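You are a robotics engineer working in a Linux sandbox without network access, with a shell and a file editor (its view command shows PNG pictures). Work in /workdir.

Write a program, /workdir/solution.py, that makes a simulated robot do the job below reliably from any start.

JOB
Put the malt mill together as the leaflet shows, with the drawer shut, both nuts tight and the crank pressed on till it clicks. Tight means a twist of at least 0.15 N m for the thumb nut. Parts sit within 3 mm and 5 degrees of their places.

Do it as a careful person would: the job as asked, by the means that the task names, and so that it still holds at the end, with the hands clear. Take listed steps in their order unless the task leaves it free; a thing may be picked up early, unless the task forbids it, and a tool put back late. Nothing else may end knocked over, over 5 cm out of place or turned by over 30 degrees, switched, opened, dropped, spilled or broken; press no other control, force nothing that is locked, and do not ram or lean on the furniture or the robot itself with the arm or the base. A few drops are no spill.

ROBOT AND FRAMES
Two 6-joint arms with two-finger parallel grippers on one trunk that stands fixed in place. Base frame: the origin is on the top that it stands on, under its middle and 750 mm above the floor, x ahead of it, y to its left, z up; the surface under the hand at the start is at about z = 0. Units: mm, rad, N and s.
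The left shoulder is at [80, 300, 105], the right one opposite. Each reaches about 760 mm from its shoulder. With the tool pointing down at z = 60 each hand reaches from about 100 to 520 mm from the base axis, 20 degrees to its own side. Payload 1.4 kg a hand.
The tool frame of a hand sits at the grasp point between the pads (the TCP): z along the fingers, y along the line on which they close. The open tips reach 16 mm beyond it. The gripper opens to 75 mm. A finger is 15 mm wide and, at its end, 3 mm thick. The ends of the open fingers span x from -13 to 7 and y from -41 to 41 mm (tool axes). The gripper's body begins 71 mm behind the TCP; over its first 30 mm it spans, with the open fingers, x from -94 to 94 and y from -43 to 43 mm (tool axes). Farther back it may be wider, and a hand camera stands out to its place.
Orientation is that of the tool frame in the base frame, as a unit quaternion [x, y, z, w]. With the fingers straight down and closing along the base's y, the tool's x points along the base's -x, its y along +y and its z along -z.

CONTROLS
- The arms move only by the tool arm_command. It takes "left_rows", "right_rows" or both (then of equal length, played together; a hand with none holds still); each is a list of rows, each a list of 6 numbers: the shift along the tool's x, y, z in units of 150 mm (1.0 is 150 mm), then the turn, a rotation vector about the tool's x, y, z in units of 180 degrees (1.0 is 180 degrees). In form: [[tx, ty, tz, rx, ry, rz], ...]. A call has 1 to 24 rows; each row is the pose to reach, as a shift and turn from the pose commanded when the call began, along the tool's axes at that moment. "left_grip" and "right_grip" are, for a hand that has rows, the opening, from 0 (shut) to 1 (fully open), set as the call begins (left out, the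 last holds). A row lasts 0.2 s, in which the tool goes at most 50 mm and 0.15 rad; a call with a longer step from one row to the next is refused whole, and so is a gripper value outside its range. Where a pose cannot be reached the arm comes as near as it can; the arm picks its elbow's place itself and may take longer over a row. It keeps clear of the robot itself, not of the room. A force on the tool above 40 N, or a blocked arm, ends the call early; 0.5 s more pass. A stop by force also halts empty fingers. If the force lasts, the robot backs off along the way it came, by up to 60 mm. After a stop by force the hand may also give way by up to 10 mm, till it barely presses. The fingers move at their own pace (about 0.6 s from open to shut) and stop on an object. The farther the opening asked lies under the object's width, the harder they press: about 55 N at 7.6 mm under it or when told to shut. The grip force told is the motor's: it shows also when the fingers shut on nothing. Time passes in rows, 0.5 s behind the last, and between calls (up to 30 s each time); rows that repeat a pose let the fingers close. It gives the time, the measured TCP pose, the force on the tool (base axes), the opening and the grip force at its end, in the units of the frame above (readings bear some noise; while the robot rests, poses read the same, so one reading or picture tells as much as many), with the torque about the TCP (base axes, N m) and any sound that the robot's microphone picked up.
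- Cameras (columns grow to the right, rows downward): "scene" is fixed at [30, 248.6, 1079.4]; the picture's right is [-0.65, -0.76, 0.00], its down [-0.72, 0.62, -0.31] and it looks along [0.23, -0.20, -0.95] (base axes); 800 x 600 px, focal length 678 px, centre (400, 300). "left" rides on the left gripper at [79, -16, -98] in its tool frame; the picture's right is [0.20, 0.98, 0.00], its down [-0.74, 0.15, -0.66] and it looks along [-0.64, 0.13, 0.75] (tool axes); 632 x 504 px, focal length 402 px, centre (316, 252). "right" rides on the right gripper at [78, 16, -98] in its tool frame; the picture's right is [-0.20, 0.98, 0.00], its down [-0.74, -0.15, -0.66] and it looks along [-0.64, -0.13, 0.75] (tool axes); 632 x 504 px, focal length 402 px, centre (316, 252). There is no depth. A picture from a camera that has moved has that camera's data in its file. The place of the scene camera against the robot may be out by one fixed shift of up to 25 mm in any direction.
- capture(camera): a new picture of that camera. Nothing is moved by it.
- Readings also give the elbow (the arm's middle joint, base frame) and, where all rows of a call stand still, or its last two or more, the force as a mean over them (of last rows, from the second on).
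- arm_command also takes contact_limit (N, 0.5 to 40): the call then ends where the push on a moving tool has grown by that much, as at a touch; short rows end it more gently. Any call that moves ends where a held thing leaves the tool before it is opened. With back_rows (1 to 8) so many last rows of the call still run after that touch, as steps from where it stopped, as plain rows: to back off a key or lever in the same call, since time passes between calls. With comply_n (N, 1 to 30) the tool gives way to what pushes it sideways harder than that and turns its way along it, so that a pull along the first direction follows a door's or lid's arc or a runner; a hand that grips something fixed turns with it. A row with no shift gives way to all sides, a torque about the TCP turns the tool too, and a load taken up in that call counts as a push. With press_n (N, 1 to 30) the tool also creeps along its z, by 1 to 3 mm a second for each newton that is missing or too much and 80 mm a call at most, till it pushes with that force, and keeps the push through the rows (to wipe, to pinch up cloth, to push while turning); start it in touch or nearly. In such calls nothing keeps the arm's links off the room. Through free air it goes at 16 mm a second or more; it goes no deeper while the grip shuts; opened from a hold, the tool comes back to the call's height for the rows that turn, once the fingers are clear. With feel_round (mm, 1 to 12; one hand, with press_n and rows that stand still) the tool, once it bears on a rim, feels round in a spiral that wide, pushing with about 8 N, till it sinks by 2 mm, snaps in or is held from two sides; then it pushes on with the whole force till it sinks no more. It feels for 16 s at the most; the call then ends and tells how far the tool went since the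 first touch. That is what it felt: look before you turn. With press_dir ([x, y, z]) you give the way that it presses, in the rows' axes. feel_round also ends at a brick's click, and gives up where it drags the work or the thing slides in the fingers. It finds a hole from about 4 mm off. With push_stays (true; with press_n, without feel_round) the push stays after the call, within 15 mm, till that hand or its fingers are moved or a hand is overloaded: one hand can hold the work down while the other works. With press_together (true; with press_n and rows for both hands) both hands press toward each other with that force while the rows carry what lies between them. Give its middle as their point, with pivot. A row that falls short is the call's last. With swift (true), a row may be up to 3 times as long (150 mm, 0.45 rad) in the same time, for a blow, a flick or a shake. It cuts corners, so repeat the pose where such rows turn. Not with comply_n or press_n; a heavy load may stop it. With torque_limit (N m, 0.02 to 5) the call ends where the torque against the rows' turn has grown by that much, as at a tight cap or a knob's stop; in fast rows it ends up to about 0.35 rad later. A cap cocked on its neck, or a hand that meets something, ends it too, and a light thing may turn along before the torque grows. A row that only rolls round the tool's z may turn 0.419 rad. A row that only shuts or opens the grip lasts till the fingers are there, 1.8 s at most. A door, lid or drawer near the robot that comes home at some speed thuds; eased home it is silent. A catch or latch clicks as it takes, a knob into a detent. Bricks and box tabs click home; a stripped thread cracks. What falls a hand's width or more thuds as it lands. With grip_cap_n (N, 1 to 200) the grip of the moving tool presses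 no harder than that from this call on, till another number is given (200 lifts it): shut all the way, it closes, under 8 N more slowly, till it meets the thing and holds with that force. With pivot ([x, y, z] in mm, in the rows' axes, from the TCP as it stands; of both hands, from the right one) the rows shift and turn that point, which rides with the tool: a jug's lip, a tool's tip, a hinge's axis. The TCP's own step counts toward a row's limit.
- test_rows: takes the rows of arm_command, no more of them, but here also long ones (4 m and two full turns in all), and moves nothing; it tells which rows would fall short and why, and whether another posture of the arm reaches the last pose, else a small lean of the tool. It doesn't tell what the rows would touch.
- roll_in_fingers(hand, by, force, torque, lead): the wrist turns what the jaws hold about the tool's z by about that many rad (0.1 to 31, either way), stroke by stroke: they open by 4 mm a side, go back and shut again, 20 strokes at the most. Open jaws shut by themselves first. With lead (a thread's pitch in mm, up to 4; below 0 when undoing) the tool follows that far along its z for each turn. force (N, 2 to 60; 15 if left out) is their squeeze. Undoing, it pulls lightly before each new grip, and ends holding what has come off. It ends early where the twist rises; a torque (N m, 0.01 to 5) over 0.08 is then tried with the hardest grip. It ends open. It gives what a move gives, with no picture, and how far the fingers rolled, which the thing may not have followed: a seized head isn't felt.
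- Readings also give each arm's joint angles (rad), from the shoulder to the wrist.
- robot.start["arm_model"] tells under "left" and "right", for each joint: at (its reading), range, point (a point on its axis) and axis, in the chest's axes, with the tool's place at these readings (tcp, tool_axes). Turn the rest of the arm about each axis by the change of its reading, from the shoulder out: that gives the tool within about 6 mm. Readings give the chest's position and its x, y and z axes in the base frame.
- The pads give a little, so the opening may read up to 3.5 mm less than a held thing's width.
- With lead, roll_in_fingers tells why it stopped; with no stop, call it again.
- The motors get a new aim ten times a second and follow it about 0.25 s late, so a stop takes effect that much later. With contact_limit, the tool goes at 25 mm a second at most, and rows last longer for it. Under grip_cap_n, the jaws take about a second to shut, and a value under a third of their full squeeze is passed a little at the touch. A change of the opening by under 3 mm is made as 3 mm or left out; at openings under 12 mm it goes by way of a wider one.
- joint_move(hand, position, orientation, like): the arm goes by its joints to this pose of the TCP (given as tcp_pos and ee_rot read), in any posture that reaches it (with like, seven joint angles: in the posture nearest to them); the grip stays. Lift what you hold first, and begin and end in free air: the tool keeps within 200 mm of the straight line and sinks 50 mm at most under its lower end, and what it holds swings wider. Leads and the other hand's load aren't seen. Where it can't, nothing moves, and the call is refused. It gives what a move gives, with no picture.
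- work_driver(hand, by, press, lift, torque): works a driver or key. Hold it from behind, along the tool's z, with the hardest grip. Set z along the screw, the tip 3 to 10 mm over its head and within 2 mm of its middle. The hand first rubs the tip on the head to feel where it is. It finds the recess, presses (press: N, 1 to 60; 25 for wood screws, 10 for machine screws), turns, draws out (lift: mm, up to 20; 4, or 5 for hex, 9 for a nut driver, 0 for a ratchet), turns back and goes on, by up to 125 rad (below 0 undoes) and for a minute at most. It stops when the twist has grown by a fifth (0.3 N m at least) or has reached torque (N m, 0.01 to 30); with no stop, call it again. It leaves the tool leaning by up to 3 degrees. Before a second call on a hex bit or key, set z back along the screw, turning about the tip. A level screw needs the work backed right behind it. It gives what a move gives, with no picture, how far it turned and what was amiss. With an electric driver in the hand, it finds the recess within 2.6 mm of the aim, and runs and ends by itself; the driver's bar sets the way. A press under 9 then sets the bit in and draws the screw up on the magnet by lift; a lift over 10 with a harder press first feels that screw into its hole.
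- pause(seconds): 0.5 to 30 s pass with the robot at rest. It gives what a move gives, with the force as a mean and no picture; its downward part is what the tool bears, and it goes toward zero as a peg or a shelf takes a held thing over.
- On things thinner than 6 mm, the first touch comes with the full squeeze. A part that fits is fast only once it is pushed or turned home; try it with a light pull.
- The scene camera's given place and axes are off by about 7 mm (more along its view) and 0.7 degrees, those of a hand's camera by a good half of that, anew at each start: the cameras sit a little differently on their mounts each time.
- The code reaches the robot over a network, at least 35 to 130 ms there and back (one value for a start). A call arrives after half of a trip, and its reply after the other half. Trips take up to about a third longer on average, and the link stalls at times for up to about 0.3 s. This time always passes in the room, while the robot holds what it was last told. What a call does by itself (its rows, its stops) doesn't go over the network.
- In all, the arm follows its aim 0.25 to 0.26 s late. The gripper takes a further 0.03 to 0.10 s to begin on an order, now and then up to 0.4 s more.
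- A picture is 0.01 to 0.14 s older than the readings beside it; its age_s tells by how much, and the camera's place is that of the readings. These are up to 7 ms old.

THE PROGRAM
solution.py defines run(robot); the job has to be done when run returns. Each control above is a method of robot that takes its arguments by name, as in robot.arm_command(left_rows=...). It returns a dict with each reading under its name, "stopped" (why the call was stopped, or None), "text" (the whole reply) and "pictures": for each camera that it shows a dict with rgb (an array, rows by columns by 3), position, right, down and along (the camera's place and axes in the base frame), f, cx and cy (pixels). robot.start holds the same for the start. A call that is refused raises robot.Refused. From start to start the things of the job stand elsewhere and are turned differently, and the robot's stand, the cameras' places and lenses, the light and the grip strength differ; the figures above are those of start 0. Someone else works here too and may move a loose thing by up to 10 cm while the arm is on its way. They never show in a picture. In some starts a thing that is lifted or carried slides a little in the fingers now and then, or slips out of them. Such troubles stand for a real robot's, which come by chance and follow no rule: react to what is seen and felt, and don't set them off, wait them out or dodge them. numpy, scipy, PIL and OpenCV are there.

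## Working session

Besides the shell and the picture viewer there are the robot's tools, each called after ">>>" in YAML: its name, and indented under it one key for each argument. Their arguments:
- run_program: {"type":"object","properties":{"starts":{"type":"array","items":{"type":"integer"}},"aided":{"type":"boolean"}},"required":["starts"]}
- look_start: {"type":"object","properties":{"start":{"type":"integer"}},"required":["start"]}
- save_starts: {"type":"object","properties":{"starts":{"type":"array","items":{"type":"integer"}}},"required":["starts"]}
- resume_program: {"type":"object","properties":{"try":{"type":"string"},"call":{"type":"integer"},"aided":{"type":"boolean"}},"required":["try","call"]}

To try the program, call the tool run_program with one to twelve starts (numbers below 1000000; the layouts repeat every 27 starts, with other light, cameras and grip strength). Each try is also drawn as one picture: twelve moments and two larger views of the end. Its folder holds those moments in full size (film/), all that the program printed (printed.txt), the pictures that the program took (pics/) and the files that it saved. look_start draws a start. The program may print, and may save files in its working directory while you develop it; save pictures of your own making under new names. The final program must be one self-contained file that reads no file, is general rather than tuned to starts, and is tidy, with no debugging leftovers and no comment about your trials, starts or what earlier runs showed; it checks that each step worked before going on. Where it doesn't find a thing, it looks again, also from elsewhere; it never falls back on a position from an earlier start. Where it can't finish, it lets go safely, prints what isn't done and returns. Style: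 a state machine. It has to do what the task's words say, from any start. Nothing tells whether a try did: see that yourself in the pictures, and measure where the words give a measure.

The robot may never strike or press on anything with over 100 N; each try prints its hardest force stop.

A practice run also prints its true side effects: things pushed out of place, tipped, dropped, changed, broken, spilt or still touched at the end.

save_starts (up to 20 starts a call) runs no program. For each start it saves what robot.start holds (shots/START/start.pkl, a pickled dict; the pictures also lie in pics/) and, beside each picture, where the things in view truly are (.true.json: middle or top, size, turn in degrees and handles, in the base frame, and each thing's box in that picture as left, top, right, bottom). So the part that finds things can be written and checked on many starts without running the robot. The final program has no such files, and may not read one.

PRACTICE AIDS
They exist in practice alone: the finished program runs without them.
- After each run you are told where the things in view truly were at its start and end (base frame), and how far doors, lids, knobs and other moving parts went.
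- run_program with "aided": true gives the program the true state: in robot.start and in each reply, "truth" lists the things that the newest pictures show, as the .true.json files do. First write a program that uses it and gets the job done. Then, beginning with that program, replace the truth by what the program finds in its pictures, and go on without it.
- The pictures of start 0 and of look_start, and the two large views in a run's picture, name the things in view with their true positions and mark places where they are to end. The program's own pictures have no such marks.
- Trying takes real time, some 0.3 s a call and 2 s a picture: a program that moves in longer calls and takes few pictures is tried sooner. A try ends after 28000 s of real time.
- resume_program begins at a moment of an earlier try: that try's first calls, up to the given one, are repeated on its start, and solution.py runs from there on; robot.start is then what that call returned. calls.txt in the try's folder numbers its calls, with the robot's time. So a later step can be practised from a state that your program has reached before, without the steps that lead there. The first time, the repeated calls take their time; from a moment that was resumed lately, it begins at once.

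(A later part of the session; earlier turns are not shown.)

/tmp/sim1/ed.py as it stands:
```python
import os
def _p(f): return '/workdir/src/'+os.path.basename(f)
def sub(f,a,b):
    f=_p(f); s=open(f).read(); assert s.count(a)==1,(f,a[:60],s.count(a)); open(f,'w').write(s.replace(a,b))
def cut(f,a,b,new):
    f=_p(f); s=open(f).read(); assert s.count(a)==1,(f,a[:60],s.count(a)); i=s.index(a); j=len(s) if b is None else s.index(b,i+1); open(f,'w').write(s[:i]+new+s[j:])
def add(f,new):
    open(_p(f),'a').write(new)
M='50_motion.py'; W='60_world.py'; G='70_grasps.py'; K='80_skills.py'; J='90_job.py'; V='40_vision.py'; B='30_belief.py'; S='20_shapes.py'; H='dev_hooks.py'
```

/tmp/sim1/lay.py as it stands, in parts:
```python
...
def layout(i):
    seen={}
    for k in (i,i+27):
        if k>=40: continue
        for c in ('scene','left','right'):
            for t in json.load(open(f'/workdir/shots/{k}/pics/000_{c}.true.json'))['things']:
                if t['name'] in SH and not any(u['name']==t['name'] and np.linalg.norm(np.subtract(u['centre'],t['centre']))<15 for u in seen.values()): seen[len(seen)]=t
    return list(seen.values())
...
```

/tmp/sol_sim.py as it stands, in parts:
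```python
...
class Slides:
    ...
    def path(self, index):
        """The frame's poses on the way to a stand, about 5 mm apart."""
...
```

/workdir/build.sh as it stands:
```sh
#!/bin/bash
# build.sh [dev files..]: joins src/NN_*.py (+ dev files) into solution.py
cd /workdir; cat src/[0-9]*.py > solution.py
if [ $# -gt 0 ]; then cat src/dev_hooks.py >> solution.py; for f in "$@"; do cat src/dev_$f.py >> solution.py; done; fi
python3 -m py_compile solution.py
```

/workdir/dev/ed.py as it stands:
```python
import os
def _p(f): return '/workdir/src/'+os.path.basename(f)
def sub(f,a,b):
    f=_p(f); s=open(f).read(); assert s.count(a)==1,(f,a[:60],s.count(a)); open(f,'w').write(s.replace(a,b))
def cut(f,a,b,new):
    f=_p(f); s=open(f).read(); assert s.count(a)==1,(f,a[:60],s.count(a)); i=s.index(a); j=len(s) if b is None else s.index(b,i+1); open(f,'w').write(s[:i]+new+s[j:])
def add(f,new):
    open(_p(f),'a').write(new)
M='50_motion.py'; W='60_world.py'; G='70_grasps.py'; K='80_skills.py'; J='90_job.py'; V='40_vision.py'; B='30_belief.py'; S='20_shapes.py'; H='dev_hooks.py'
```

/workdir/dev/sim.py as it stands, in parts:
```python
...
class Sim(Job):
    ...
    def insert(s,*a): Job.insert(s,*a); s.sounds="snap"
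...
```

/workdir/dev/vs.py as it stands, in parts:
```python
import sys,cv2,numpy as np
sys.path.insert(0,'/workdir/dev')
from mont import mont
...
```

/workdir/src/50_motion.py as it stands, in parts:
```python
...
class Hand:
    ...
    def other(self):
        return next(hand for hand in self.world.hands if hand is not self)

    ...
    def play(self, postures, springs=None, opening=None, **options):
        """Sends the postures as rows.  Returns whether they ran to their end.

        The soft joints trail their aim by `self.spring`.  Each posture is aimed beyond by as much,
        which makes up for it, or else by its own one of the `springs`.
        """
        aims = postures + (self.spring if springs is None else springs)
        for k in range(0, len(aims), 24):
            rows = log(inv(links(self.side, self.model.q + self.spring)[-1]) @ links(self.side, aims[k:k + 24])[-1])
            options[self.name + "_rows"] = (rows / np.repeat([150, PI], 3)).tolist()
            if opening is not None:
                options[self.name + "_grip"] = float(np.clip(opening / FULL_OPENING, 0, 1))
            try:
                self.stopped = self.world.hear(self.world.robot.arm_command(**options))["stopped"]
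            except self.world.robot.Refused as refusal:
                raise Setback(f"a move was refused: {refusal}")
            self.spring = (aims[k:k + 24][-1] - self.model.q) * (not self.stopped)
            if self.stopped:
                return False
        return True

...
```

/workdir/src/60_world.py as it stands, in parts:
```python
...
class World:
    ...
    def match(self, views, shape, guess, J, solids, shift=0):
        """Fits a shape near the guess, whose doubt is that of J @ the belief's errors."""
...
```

```bash
cd /workdir; head -22 runs/042_start4/printed.txt | cut -c1-170; grep -n "" runs/042_start4/calls.txt | sed -n '45,60p' | cut -c1-200
```

```text
resumed /workdir/runs/041_start4/ck_683_1134.00.pkl 0.1
   fetch crank 2.9 right [ 16.3   9.7 -21.4] lean 15 3.0
    see 697 r drive roller q 0.38 a 87 slack 1.1 [ 0.5 -0.3  0.2 -0.  -0.  -0.1] 
    see 699 l drive roller q 0.32 a 88 slack 1.0 [-0.1 -0.1  1.3 -0.   0.1 -0.1] 
    see 701 r drive roller q 0.39 a 85 slack 0.9 [ 0.1 -0.1  0.2  0.  -0.  -0. ] 
      left -0.4 off [-0.1 -0.2 -0.2] 0.1 lag [-0.7 -1.   0.6] F [ 2.  2. -0.]
    see 713 l frame q 0.54 a 271 slack 2.1 [ 2.2  0.5  1.6  0.1 -0.8  0.2] 
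True
plain 5 15.1 8.5 lag 56 [  1.   -0.4   0.8   5.4 -12.2   7.3] [-0.7  8.4  0.3 -1.8 -0.3  0.9]
  ! 727 None {'heard': 'snap'}
plain 6 17.5 8.6 lag 64 [  1.   -0.3   0.6   6.5 -14.5   8.2] [-0.3 10.7  0.5 -2.  -0.3  1.2]
plain 7 18.4 8.4 lag 74 [  1.3  -0.5   1.    7.2 -16.7   9.5] [-0.5 11.2  0.4 -2.3 -0.2  1.3]
plain 8 25.0 11.6 lag 83 [  1.4  -0.3   0.8   8.3 -18.9  10.6] [-0.6 12.4  0.2 -2.5 -0.3  1.4]
plain 9 26.7 13.8 lag 92 [  1.6  -0.3   0.9   9.3 -21.2  11.9] [-0.7 13.1  0.  -2.6 -0.4  1.5]
  ! 734 stopped in row 3 (right hand): the arm was blocked; the commanded pose is now the measured one {}
plain 10 0.0 0.6 lag 0 [ 0. -0.  0.  0. -0.  0.] [-2.   4.7  0.6  0.1 -0.3 -0. ]
press 5 22.2 -0.1 lag 57 [  1.2   0.1   0.2   5.6 -12.9   7.4] [ 0.6  6.2  0.2 -1.7 -0.1  0.7]
press 6 26.8 3.9 lag 66 [  1.1   0.6  -0.5   7.3 -15.2   8.6] [ 0.1  8.3  0.  -1.6 -0.5  0.5]
press 7 33.2 4.6 lag 74 [  1.    0.7  -0.5   8.4 -17.6   9.8] [-0.7 10.2  0.1 -1.8 -0.6  0.4]
  ! 753 stopped in row 3 (right hand): the arm was blocked; the commanded pose is now the measured one {}
press 8 2.0 1.3 lag 0 [ 0.  0. -0.  0. -0.  0.] [-0.9  0.8  0.3  0.9 -0.5 -0.9]
swift 5 22.7 -0.3 lag 57 [  1.1   0.2   0.1   5.7 -13.1   7.5] [-0.   6.2 -0.3 -1.6 -0.1  0.7]
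45:45 87.7 s arm_command
46:46 87.7 s capture
47:47 90.7 s arm_command
48:48 90.7 s capture
49:49 93.7 s arm_command
50:50 93.7 s capture
51:51 96.5 s arm_command
52:52 96.5 s capture
53:53 101.9 s arm_command
54:54 105.3 s arm_command
55:55 136.3 s pause
56:56 140.8 s arm_command
57:57 145.4 s arm_command
58:58 145.6 s capture
59:59 147.2 s arm_command
60:60 147.2 s capture
```

```bash
cd /workdir
python3 - <<'EOF'
import sys; sys.path.insert(0,'/workdir/dev')
from ed import *
sub(M,'''            self.spring = (aims[k:k + 24][-1] - self.model.q) * (not self.stopped)
            if self.stopped:
                return False
''','''            self.spring = aims[k:k + 24][-1] - self.model.q
            if self.stopped:
                self.spring = self.other.spring = np.zeros(6)
                return False
''')
EOF
./build.sh 0; cd dev; export OMP_NUM_THREADS=1 OPENBLAS_NUM_THREADS=1; (timeout 560 python3 sim.py "[2,12,13,19,15,21,20,22]" > /tmp/s1.txt 2>&1 &); timeout 560 python3 sim.py "[1,3,5,6,7,8,9,10,11,14,16,17]" > /tmp/s2.txt 2>&1; cat > summ.py <<'EOF'
import sys,re
for f in sys.argv[1:]:
    out=''
    for l in open(f):
        l=l.rstrip()
        if l.startswith('=='): out+='\n'+l[10:]+':'
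        elif m:=re.match(r'\s+stand \[\s*(\S+)\s+(\S+)\s*\] (\S+)',l): out+=' @%d,%d,%d'%tuple(float(x) for x in m.groups())
        elif m:=re.match(r'\s+fetch (\w+).*? (\S+) (left|right) .*lean (\d+) (\S+)',l): out+=' %s%s%s/%s%s'%(m[1][:3],m[3][0].upper(),m[2],m[4],'*' if m[5]=='stopover' else '')
        elif m:=re.match(r'\s+stroke (\w)\w+ (\d+)',l): out+='(%s%s)'%m.groups()
        elif re.match(r'\s+drag \d',l): out+='d'
        elif re.match(r'\s+\d+ s',l): out+=l
        elif not l.startswith('   ') and 'put together' not in l: out+=' !'+l[:70]
    print(out)
EOF
python3 summ.py /tmp/s1.txt /tmp/s2.txt
```

```text
2: @298,-11,-80d draL1.3/8 @228,-21,-20d driR0.9/8 shoL2.8/31 capR1.9/15 !a bearing cap: no grasp is found !a bearing cap: no grasp is found !a bearing cap: no grasp is found !a bearing cap: no grasp is found !a bearing cap: no grasp is found !a bearing cap: no grasp is found !a bearing cap: no grasp is found !a bearing cap: no grasp is found !Not done: a bearing cap, a thumb nut, a thumb nut, the crank, the hopp   61 s
12: @298,-56,-83d draL1.4/8 @278,-56,-32d driR1.0/8 shoR3.3/15 capR5.5/0* capR1.6/15 !a bearing cap: no grasp is found !a bearing cap: no grasp is found !a bearing cap: no grasp is found !a bearing cap: no grasp is found !a bearing cap: no grasp is found !a bearing cap: no grasp is found !a bearing cap: no grasp is found !a bearing cap: no grasp is found !Not done: a bearing cap, a thumb nut, a thumb nut, the crank, the hopp   64 s
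13: @334,56,-75d draL1.3/23 @194,16,-15d driR0.9/8 shoL2.5/30 capR2.0/15 capR2.3/15 nutR2.1/30(l115) !a thumb nut: no grasp is found !a thumb nut: no grasp is found !a thumb nut: no grasp is found !a thumb nut: no grasp is found !a thumb nut: no grasp is found !a thumb nut: no grasp is found !a thumb nut: no grasp is found !a thumb nut: no grasp is found !Not done: a thumb nut, the crank, the hopper, the lid.   55 s
19: @351,-4,-92 draL2.9/22 @191,-4,-12d driR1.0/8 shoL2.8/31 capR1.8/15 !a bearing cap: no grasp is found !a bearing cap: no grasp is found !a bearing cap: no grasp is found !a bearing cap: no grasp is found !a bearing cap: no grasp is found !a bearing cap: no grasp is found !a bearing cap: no grasp is found !a bearing cap: no grasp is found !Not done: a bearing cap, a thumb nut, a thumb nut, the crank, the hopp   52 s
15: @319,104,-69d draL1.4/0 @189,64,-9d driR1.0/8 shoL2.2/15 capR1.7/23 !a bearing cap: no grasp is found !a bearing cap: no grasp is found !a bearing cap: no grasp is found !a bearing cap: no grasp is found !a bearing cap: no grasp is found !a bearing cap: no grasp is found !a bearing cap: no grasp is found !a bearing cap: no grasp is found !Not done: a bearing cap, a thumb nut, a thumb nut, the crank, the hopp   53 s
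21: @302,3,-75d draL1.2/8 @202,-7,-15d driR0.9/8 shoL2.8/31 capR1.9/15 !a bearing cap: no grasp is found !a bearing cap: no grasp is found !a bearing cap: no grasp is found !a bearing cap: no grasp is found !a bearing cap: no grasp is found !a bearing cap: no grasp is found !a bearing cap: no grasp is found !a bearing cap: no grasp is found !Not done: a bearing cap, a thumb nut, a thumb nut, the crank, the hopp   68 s

1: @187,24,63d draL1.6/15 @207,-6,-17d driR0.9/8 shoL2.8/30 capR1.6/15 capR1.8/23 nutL2.1/23(l110) nutR1.6/15 !a thumb nut: the right arm cannot reach along its line nutR1.4/30(r135) craR2.8/22 hopL1.8/45 lidL1.5/38   39 s
3: @332,92,-80d draL1.4/30 @192,52,-9dd driR1.0/8 shoL2.1/15 capR1.9/23 capR2.0/15 nutL2.1/15(l124) nutR2.1/23(l140) craR3.0/30 hopL1.7/45 lidL1.7/38   29 s
5: @299,97,-86d draL1.3/8 @189,47,-6dd driR0.9/8 shoL2.2/15 capR1.6/15 capL2.3/15 nutL1.9/15 !a thumb nut: the left arm cannot reach along its line nutL1.5/23(l119) nutR1.9/23(l135) craR3.1/30 hopL1.6/45 lidL1.3/38   30 s
6: @312,-99,-73d draR2.0/22 @312,-99,-43d driR1.0/8 shoR3.1/0 capR1.6/23 capR1.7/15 nutR1.5/15 !a thumb nut: the right arm cannot reach along its line nutR1.4/23(r135) nutR1.6/15 !a thumb nut: the right arm cannot reach along its line nutR1.4/23(r135) craR2.7/22 hopR1.9/45 lidL2.0/45   31 s
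7: @340,-68,-84d draL1.5/15 @280,-68,-34d driR1.0/8 shoR3.6/30 capR1.8/15 capR1.9/15 nutR1.5/15 !a thumb nut: the right arm cannot reach along its line nutR1.4/22(r140) nutR1.6/15 !a thumb nut: the right arm cannot reach along its line nutR1.4/22(r135) craR2.7/22 hopL1.6/45 lidL1.7/38   25 s
8: @366,-115,-87d draL1.5/15 @336,-115,-47d driR0.9/8 shoR3.1/0 capR1.9/15 capR1.8/15 nutR1.5/23(r140) nutR1.6/23(r135) craR2.9/30 hopR2.0/45 lidL2.0/45   22 s
9: @161,-16,93dd draL1.2/15 @192,-7,-14ddd driR0.9/8 shoL2.7/30 capR1.7/15 capR2.0/23 nutL2.2/23(l105) nutR1.6/15(r140) craR2.8/22 hopL1.8/45 lidL1.5/38   33 s
10: @275,-33,-64dd draR1.7/23 @273,-54,-33d driR1.0/8 shoR3.4/17 capR1.8/15 capR1.7/15 nutR1.6/15 !a thumb nut: the right arm cannot reach along its line nutR1.4/23(r135) nutR1.7/15 !a thumb nut: the right arm cannot reach along its line nutR1.4/23(r140) craR2.7/22 hopL2.0/45 lidL1.6/38   29 s
11: @347,87,-100d draL1.9/15 @187,47,-10dd driR1.1/0 shoL2.2/15 capR1.9/23 capR2.1/23 nutL1.9/15 !a thumb nut: the left arm cannot reach along its line nutL1.5/22(l124) nutR1.8/22(l135) craR3.0/30 hopL1.6/45 lidL1.5/38   33 s
14: @150,13,73dd draL1.5/15 @211,-17,-17d driR0.9/8 shoL2.8/31 capR1.6/15 capR1.8/15 nutR2.2/15(l105) nutR1.6/15 !a thumb nut: the right arm cannot reach along its line nutR1.4/23(r140) craR2.8/22 hopL1.9/45 lidL1.6/38   34 s
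16: @350,-25,-101dd draL1.2/15 @220,-15,-17d driR0.9/8 shoL2.8/31 capR1.6/15 capR1.8/15 nutR1.8/23(l105) nutR1.7/15 !a thumb nut: the right arm cannot reach along its line nutR1.4/30(r140) craR2.8/23 hopL1.9/45 lidL1.6/38   31 s
17: @330,-134,-87dd draR1.6/15 @333,-134,-49d driR1.0/8 shoR3.1/0 capR1.7/15 capR1.7/15 nutR1.5/15 !a thumb nut: the right arm cannot reach along its line nutR1.4/23(r140) nutR1.6/15 !a thumb nut: the right arm cannot reach along its line nutR1.4/23(r135) craR2.7/22 hopR1.8/45 lidL2.1/45   28 s
```

```bash
cd /workdir/dev; export OMP_NUM_THREADS=1 OPENBLAS_NUM_THREADS=1; python3 summ.py /tmp/s1.txt | tail -2 | cut -c1-200; python3 - <<'EOF'
from pl import *
for i in (2,15,19,12,21,13,20,22):
    for t in layout(i):
        if ('cap' in t['name'] or 'nut' in t['name']) and t['tilt']>20: print(i,{k:t[k] for k in t if k not in ('box',)})
EOF
cat tru.py | head -30
```

```text
21: @302,3,-75d draL1.2/8 @202,-7,-15d driR0.9/8 shoL2.8/31 capR1.9/15 !a bearing cap: no grasp is found !a bearing cap: no grasp is found !a bearing cap: no grasp is found !a bearing cap: no grasp is
20: @297,-28,-110d draL1.4/23 @227,-8,-20d driR1.4/31 shoL2.7/30 capR1.8/15 capR1.8/15 nutR2.2/30(l110) !a thumb nut: no grasp is found !a thumb nut: no grasp is found !a thumb nut: no grasp is found 
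2 {'name': 'bearing cap', 'centre': [432.0, -146.0, 18.0], 'size': [22.0, 88.0, 32.0], 'yaw': -90.0, 'tilt': 94, 'foot_top_z': [0.0, 35.0]}
15 {'name': 'bearing cap', 'centre': [430.0, -22.0, 11.0], 'size': [22.0, 88.0, 32.0], 'yaw': 60.0, 'tilt': 90, 'foot_top_z': [0.0, 22.0]}
19 {'name': 'bearing cap', 'centre': [243.0, -392.0, 19.0], 'size': [22.0, 88.0, 32.0], 'yaw': -90.0, 'tilt': 90, 'foot_top_z': [8.0, 30.0]}
19 {'name': 'thumb nut', 'centre': [231.0, -139.0, 10.0], 'size': [22.0, 21.0, 15.0], 'yaw': 5.0, 'tilt': 90, 'foot_top_z': [-3.0, 24.0]}
12 {'name': 'bearing cap', 'centre': [221.0, -505.0, 16.0], 'size': [22.0, 88.0, 32.0], 'yaw': -107.0, 'tilt': 180, 'foot_top_z': [0.0, 32.0]}
21 {'name': 'bearing cap', 'centre': [469.0, -138.0, 22.0], 'size': [22.0, 88.0, 32.0], 'yaw': -155.0, 'tilt': 172, 'foot_top_z': [0.0, 44.0]}
13 {'name': 'thumb nut', 'centre': [438.0, -90.0, 10.0], 'size': [22.0, 21.0, 15.0], 'yaw': -179.0, 'tilt': 90, 'foot_top_z': [-4.0, 25.0]}
20 {'name': 'thumb nut', 'centre': [176.0, -141.0, 10.0], 'size': [22.0, 21.0, 15.0], 'yaw': 4.0, 'tilt': 90, 'foot_top_z': [0.0, 21.0]}
22 {'name': 'thumb nut', 'centre': [238.0, -43.0, 10.0], 'size': [22.0, 21.0, 15.0], 'yaw': 176.0, 'tilt': 90, 'foot_top_z': [-4.0, 25.0]}
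from ds import *
sys.path.insert(0,'/workdir')
import solution as S
from solution import pose,about,X,Y,Z,DEG,PI,inv,apply,log,spread,gap
SH={'malt mill frame':S.FRAME,'short roller':S.SHORT_ROLLER,'drive roller':S.DRIVE_ROLLER,'bearing cap':S.CAP,'thumb nut':S.NUT,'mill crank':S.CRANK,'grist drawer':S.DRAWER,'mill hopper':S.HOPPER,'hopper lid':S.LID,'roller board':S.ROLLER_BOARD,'hopper board':S.HOPPER_BOARD,'malt mill leaflet':S.LEAFLET}
def truths(D):
    out=[]
    for tr in [D['start'].get('truth') or []]+[e['truth'] or [] for e in D['log']]:
        for t in tr:
            if t['name'] in SH and not any(o['name']==t['name'] and np.linalg.norm(np.subtract(o['centre'],t['centre']))<8 for o in out): out.append(t)
    return out
def tpose(t):
    sh=SH[t['name']]; R=about(Z,t['yaw']*DEG)
    if 'roller' in t['name'] and 'board' not in t['name']: R=about(Z,PI/2)@R
    if 'crank' in t['name']: R=about(Z,-PI/2)@R@about(X,PI/2)
    return pose(t['centre'])@R@pose(-sh.middle)
class R0:
    def __init__(s,D): s.start=D['start']
def views(w,D):
    V=[]
    for e in D['log']:
        h=[h for h in w.hands if h.name==e['hand']][0]
        V.append(S.View(h,e['pic']['rgb'],S.joints_for(h.side,S.told_camera(e['pic'])@inv(h.told_mount)),e['r'][h.name+'_gripper_width']))
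    return V
def overlay(v,solids,scale=1,col=(0,0,255),im=None):
    im=cv2.resize(np.ascontiguousarray(v.rgb[:,:,::-1]),None,fx=scale,fy=scale,interpolation=cv2.INTER_CUBIC) if im is None else im
    for k,(sh,T) in enumerate(solids):
        I=sh.seen_edges(apply(inv(T),v.camera[:3,3])); I=I[v.unhidden(apply(T,sh.edges[I]),v.blockers(solids[:k]+solids[k+1:]))]
        for p in (v.lens.pixels(apply(inv(v.camera)@T,sh.edges[I]))+.5)*scale: cv2.circle(im,(int(p[0]),int(p[1])),int(scale>=2),col,-1)
    return im
```

```bash
cd /workdir; wc -l src/*; ls runs | tail -5
```

```text
   172 src/10_geometry.py
   254 src/20_shapes.py
   164 src/30_belief.py
   263 src/40_vision.py
   262 src/50_motion.py
   312 src/60_world.py
   201 src/70_grasps.py
    75 src/75_floor.py
   357 src/80_skills.py
   258 src/90_job.py
     1 src/dev_0.py
    23 src/dev_a.py
    23 src/dev_b.py
    17 src/dev_c.py
    85 src/dev_hooks.py
     7 src/dev_survey.py
  2474 total
038_start4
039_start4
040_start4
041_start4
042_start4
```

```bash
cd /workdir; cat src/90_job.py; cat build.sh; cat dev/ed.py
```

```text
# ------------------------------------------------------------------------------------------ job

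DRAWER_HOME, CRANK_HOME = pose((0, -9.7, 7.9)), pose((91.8, -SLOT_Y, AXLE_Z))
ROLLS = about(X, np.arange(-2, 3) * PI / 12)
TURNS = np.arange(-12, 12) * PI / 12


class Task:
    """One step of the leaflet: any one of the `parts` goes into the seat, by the skill `feed`, and is then made fast."""

    def __init__(self, label, parts, seat, feed, fasten=None, within=2.8):
        self.label, self.parts, self.seat, self.feed, self.fasten, self.within = label, parts, seat, feed, fasten, within
        self.part, self.fed, self.done, self.setbacks = None, False, False, 0

    def misfit(self):
        """The nearest of the seat's poses, and how far the part is from it in mm and rad, leaving out turns that do not matter."""
        local, homes = inv(self.seat.base.pose) @ self.part.pose, self.seat.poses
        axes = [X] if self.part.shape is CRANK else [X, Y, Z] if self.part.shape.spin is None else [self.part.shape.spin]
        home = homes[gap(homes, local)[1].argmin()]
        return home, norm((local - home)[:3, 3]), max(norm((local - home)[:3, :3] @ axis) for axis in axes)


class Job(Worker):
    """The state machine: each state is a method that returns the next one."""
    PATIENCE = 8      # setbacks that are borne in one task

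    def __init__(self, robot):
        super().__init__(robot)
        self.tasks = self.list_tasks()
        self.task, self.move, self.stand, self.stood_for = self.tasks[0], None, None, None
        self.state = self.look_round

    def list_tasks(self):
        frame, (drive, short) = self.frame, self.rollers
        slot_shorts = [0, 6, 11, 15, 18, 21]
        return [
            Task("the drawer", [self.drawer],
                 Seat(frame, DRAWER_HOME, -122 * Y, [45, 55, 65], detours=inv(DRAWER_HOME) @ drawer_at_mouth(*DRAWER_ENTRY[0])),
                 self.enter_drawer, self.shut_drawer),
            Task("the drive roller", [drive], Seat(frame, pose((0, -SLOT_Y, AXLE_Z)) @ ROLLS, 46 * Z, slot_shorts), self.insert),
            Task("the short roller", [short], Seat(frame, pose((0, SLOT_Y, AXLE_Z)) @ HALF_TURN[:, None] @ ROLLS, 46 * Z, slot_shorts), self.insert),
            *(Task("a bearing cap", self.caps, Seat(frame, pose((x, 0, CHEEK_TOP)) @ HALF_TURN, 26 * Z, [0, 3, 6, 9]), self.insert)
              for x in (-STUD_X, STUD_X)),
            *(Task("a thumb nut", self.nuts, Seat(frame, pose((x, 0, 152.2)) @ about(Z, TURNS), 19 * Z, [8], detours=about(Z, -SWEEP)),
                   self.start_nut, self.screw, 1.6) for x in (-STUD_X, STUD_X)),
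            Task("the crank", [self.crank], Seat(drive, pose(92.3 * X) @ about(X, TURNS), 20 * X, [3], np.abs(TURNS)), self.press_on),
            Task("the hopper", [self.hopper], Seat(frame, pose(LEDGE_Z * Z) @ HALF_TURN, 82 * Z), self.insert),
            Task("the lid", [self.lid], Seat(self.hopper, pose(143 * Z) @ QUARTER_TURNS, 19 * Z), self.insert)]

    def run(self):
        while self.state:
            if TRACE: dev_state(self)
            try:
                self.state = self.state()
            except Setback as setback:
                print(f"{self.task.label}: {setback}")
                self.task.setbacks += 1
                self.state = self.choose if self.task.setbacks < self.PATIENCE else self.give_up

    @property
    def holder(self):
        return next((hand for hand in self.hands if hand.load), None)

    # ---- states

    def look_round(self):
        self.survey()
        for thing in self.things:
            if not thing.known and thing is not self.leaflet:
                thing.last_spot = self.boards[0].middle if self.boards[0].known else thing.last_spot
                with contextlib.suppress(Setback):
                    self.relocate(thing)
        return self.choose

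    def choose(self):
        """Works out, from what is known, what is to be done next."""
        if not self.explored:
            return self.look_round
        task = next((task for task in self.tasks if not task.done), None)
        if not task:
            return self.finish
        self.task = task
        if not self.frame.known:
            self.relocate(self.frame)
        if self.holder:
            return self.carry
        if task.fed:
            return self.fasten if task.fasten else self.check
        task.parts = [part for part in task.parts if part not in self.fitted]
        for part in task.parts:
            if not part.known:
                self.relocate(part)
        if task in self.tasks[:2] and self.stood_for is not task:
            return self.stand_frame
        return self.fetch

    def stand_frame(self):
        """Slides the frame to where the drawer can be put in, and then to where the rest of the work is within reach."""
        slides = Slides(self.obstacles([self.frame]), self.frame.pose)
        if self.stand is None:
            work = self.work_stand(slides)
            self.stand = slides.stands[self.drawer_stand(slides, work) if self.task is self.tasks[0] else work]
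            if TRACE: print('   stand', self.stand[:2, 3], log(self.stand)[5] / DEG, 'from', self.frame.pose[:2, 3], log(self.frame.pose)[5] / DEG)
        far, turn = gap(self.frame.pose, self.stand)
        if far < 12 and turn < 7 * DEG:
            self.stand, self.stood_for = None, self.task
            return self.choose
        self.drag(slides.path(slides.nearest(self.stand)))
        return self.stand_frame

    def fetch(self):
        """Picks up a part, with a grasp that takes it to its seat or else to a stopover."""
        task = self.task
        for thing in (*task.parts, task.seat.base):
            if thing.shape.spin is X:
                thing.relabel(about(X, np.arctan2(-thing.pose[2, 1], thing.pose[2, 2])))
        move, part = min(((plan(self.hands, part, task.seat), part) for part in task.parts), key=lambda option: option[0].cost)
        if move.cost > 2 * REGRASP_COST:
            for thing in task.parts:
                stopover = plan(self.hands, thing, stopovers(self.hands, thing, self.rests(thing), task.seat))
                if stopover.cost < min(move.cost, 50):
                    move, part = stopover._replace(home=None), thing
        if not move.hand:
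            raise Setback("no grasp is found")
        if TRACE: print('   fetch', part.name, '%.1f' % move.cost, move.hand.name, move.grasp[:3, 3], 'lean', lean(part.pose @ move.grasp), 'stopover' if move.home is None else move.short)
        task.part, self.direct = part, move.home is not None
        seated = part.rides_on(self.frame)
        self.pick(move, part)
        self.lift(move.hand, -task.seat.length * task.seat.way_in if seated else LIFT * Z)
        return self.carry

    def carry(self):
        """Takes what is held to its seat, or puts it down to be taken anew."""
        hand, task = self.holder, self.task
        move = plan_held(hand, task.seat) if self.direct else NO_MOVE
        if np.isinf(move.cost):
            seat = stopovers(self.hands, hand.load, self.rests(hand.load), task.seat)
            move = plan_held(hand, seat)
            if np.isinf(move.cost):
                raise Setback("no place is found to put it down")
            if TRACE: print('   stopover', '%.1f' % move.cost, move.home[:3, 3], move.home[2, :3])
            self.set_down(move, seat)
            return self.choose
        self.move = move
        self.hover(move, task.seat)
        return self.feed

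    def feed(self):
        move, seat, part = self.move, self.task.seat, self.task.part
        try:
            self.task.feed(move, seat)
        except Setback:
            if move.hand.load:
                move.hand.relax()
                left = (seat.along(move.home, seat.length) - part.pose)[:3, 3] @ seat.way_in
                self.lift(move.hand, left * seat.way_in)
            raise
        self.release(move.hand, self.frame, spread(0.7, DEG))
        self.task.fed = True
        if self.task.fasten:
            self.look(move.hand.other, self.frame, part)
            return self.fasten
        if part is self.crank:
            part.put(CRANK_HOME, spread(1.5, np.array([10, 1.5, 1.5]) * DEG), self.frame)
        else:
            part.put(move.home, spread(1.5, 1.5 * DEG), seat.base)
        return self.check

    def fasten(self):
        self.task.fasten(self.task.part, self.task.misfit()[0])
        return self.check

    def check(self):
        """Measures the part on the mill, from as many places as it takes to be sure."""
        task, part, sights = self.task, self.task.part, []
        for k, hand in enumerate(3 * sorted(self.hands, key=lambda hand: norm(hand.pose[:3, 3] - part.middle))):
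            if k >= 2:
                self.park(hand.other)
            if part in (self.look(hand, self.frame, part) if k < 2 else self.observe(hand, [self.frame, part], part.middle, away_from=sights)):
                sights.append(unit(part.middle - hand.camera.pose[:3, 3]))
            home, far, turn = task.misfit()
            if k and sights and far < 0.7 * task.within and turn < 3 * DEG and np.trace(self.belief.cov(part.seen_from(self.frame)[1])[:3, :3]) < 1.5:
                break
        if not sights:
            part.lose()
            task.fed = False
            raise Setback("it is not in its seat")
        if TRACE: print('   check', k, len(sights), log(inv(task.seat.base.pose @ home) @ part.pose) * np.repeat([1, 57.3], 3))
        if far > task.within or turn > 4.5 * DEG:
            task.fed = bool(task.fasten)
            raise Setback(f"it sits {far:.0f} mm and {turn / DEG:.0f} degrees off")
        if part.shape.spin is X:
            part.put(home, spread(0.4, 0.3 * DEG), self.frame)
        task.done = True
        self.fitted.append(part)
        return self.choose

    def give_up(self):
        """Puts down what is held and clears the hands."""
        with contextlib.suppress(Setback):
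            if self.holder:
                seat = Seat(None, self.rests(self.holder.load), 25 * Z)
                move = plan_held(self.holder, seat)
                if np.isfinite(move.cost):
                    self.set_down(move, seat)
        return self.finish

    def finish(self):
        for hand in self.hands:
            with contextlib.suppress(Setback):
                self.park(hand)
        left = [task.label for task in self.tasks if not task.done]
        print("Not done: " + ", ".join(left) + "." if left else "The mill is put together.")

    # ---- where the frame is to stand

    def work_stand(self, slides):
        """The arm beside the rollers works best with the frame's length across its reach and the crank's end ahead."""
        side = np.sign(self.rollers[0].pose[1, 3]) if self.rollers[0].known else -1
        out = slides.stands[:, :2, 3] - LINK_ENDS[0, :2] * (1, side)
        askew = np.arccos(np.clip((unit(out) * (slides.stands @ about(Z, -side * 80 * DEG))[:, :2, 0]).sum(1), -1, 1))
        return np.argmin(((norm(out) - 320) / 60) ** 2 + (askew / (15 * DEG)) ** 2 + (15 / np.maximum(slides.room, 1)) ** 2
                         + (np.maximum(190 - slides.stands[:, 0, 3], 0) / 30) ** 2 + slides.costs / 600)

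    def drawer_stand(self, slides, work):
        """A stand, little off the way to the stand `work`, with room and reach for the drawer before its mouth."""
        room = np.minimum(slides.floor.room_round(slides.stands, (-75, 85), (-205, -60)), slides.room - 5)
        costs = np.where(room > 4, (slides.costs + slides.costs_from(work)) / 150 + 8 / np.maximum(room, 4), np.inf)
        best = np.inf, None
        for _ in range(50):
            k = costs.argmin()
            if costs[k] + 3.5 > best[0] or np.isinf(costs[k]):
                break
            with self.frame.supposed(slides.stands[k]):
                cost = costs[k] + min(plan(self.hands, self.drawer, self.task.seat).cost, 12)
                with self.drawer.supposed(self.task.seat.along(DRAWER_HOME, 55)):
                    cost += plan(self.hands, self.drawer, Seat(self.frame, DRAWER_HOME, -55 * Y), POKES).cost
            best = min(best, (cost, k), key=lambda option: option[0])
            far, turn = gap(slides.stands[np.isfinite(costs)], slides.stands[k])
            costs[np.nonzero(np.isfinite(costs))[0][(far < 45) & (turn < 15 * DEG)]] = np.inf
        if best[1] is None:
            raise Setback("there is no room for it before the frame")
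        return best[1]

    # ---- what some parts need beyond that

    def shut_drawer(self, drawer, home):
        self.push(drawer, home, -Y, 12)

    def start_nut(self, move, seat):
        self.insert(move, seat, 3)
        self.twist(move.hand, self.frame.pose @ move.home, SWEEP, 0.8)


def run(robot):
    Job(robot).run()
#!/bin/bash
# build.sh [dev files..]: joins src/NN_*.py (+ dev files) into solution.py
cd /workdir; cat src/[0-9]*.py > solution.py
if [ $# -gt 0 ]; then cat src/dev_hooks.py >> solution.py; for f in "$@"; do cat src/dev_$f.py >> solution.py; done; fi
python3 -m py_compile solution.py
import os
def _p(f): return '/workdir/src/'+os.path.basename(f)
def sub(f,a,b):
    f=_p(f); s=open(f).read(); assert s.count(a)==1,(f,a[:60],s.count(a)); open(f,'w').write(s.replace(a,b))
def cut(f,a,b,new):
    f=_p(f); s=open(f).read(); assert s.count(a)==1,(f,a[:60],s.count(a)); i=s.index(a); j=len(s) if b is None else s.index(b,i+1); open(f,'w').write(s[:i]+new+s[j:])
def add(f,new):
    open(_p(f),'a').write(new)
M='50_motion.py'; W='60_world.py'; G='70_grasps.py'; K='80_skills.py'; J='90_job.py'; V='40_vision.py'; B='30_belief.py'; S='20_shapes.py'; H='dev_hooks.py'
```

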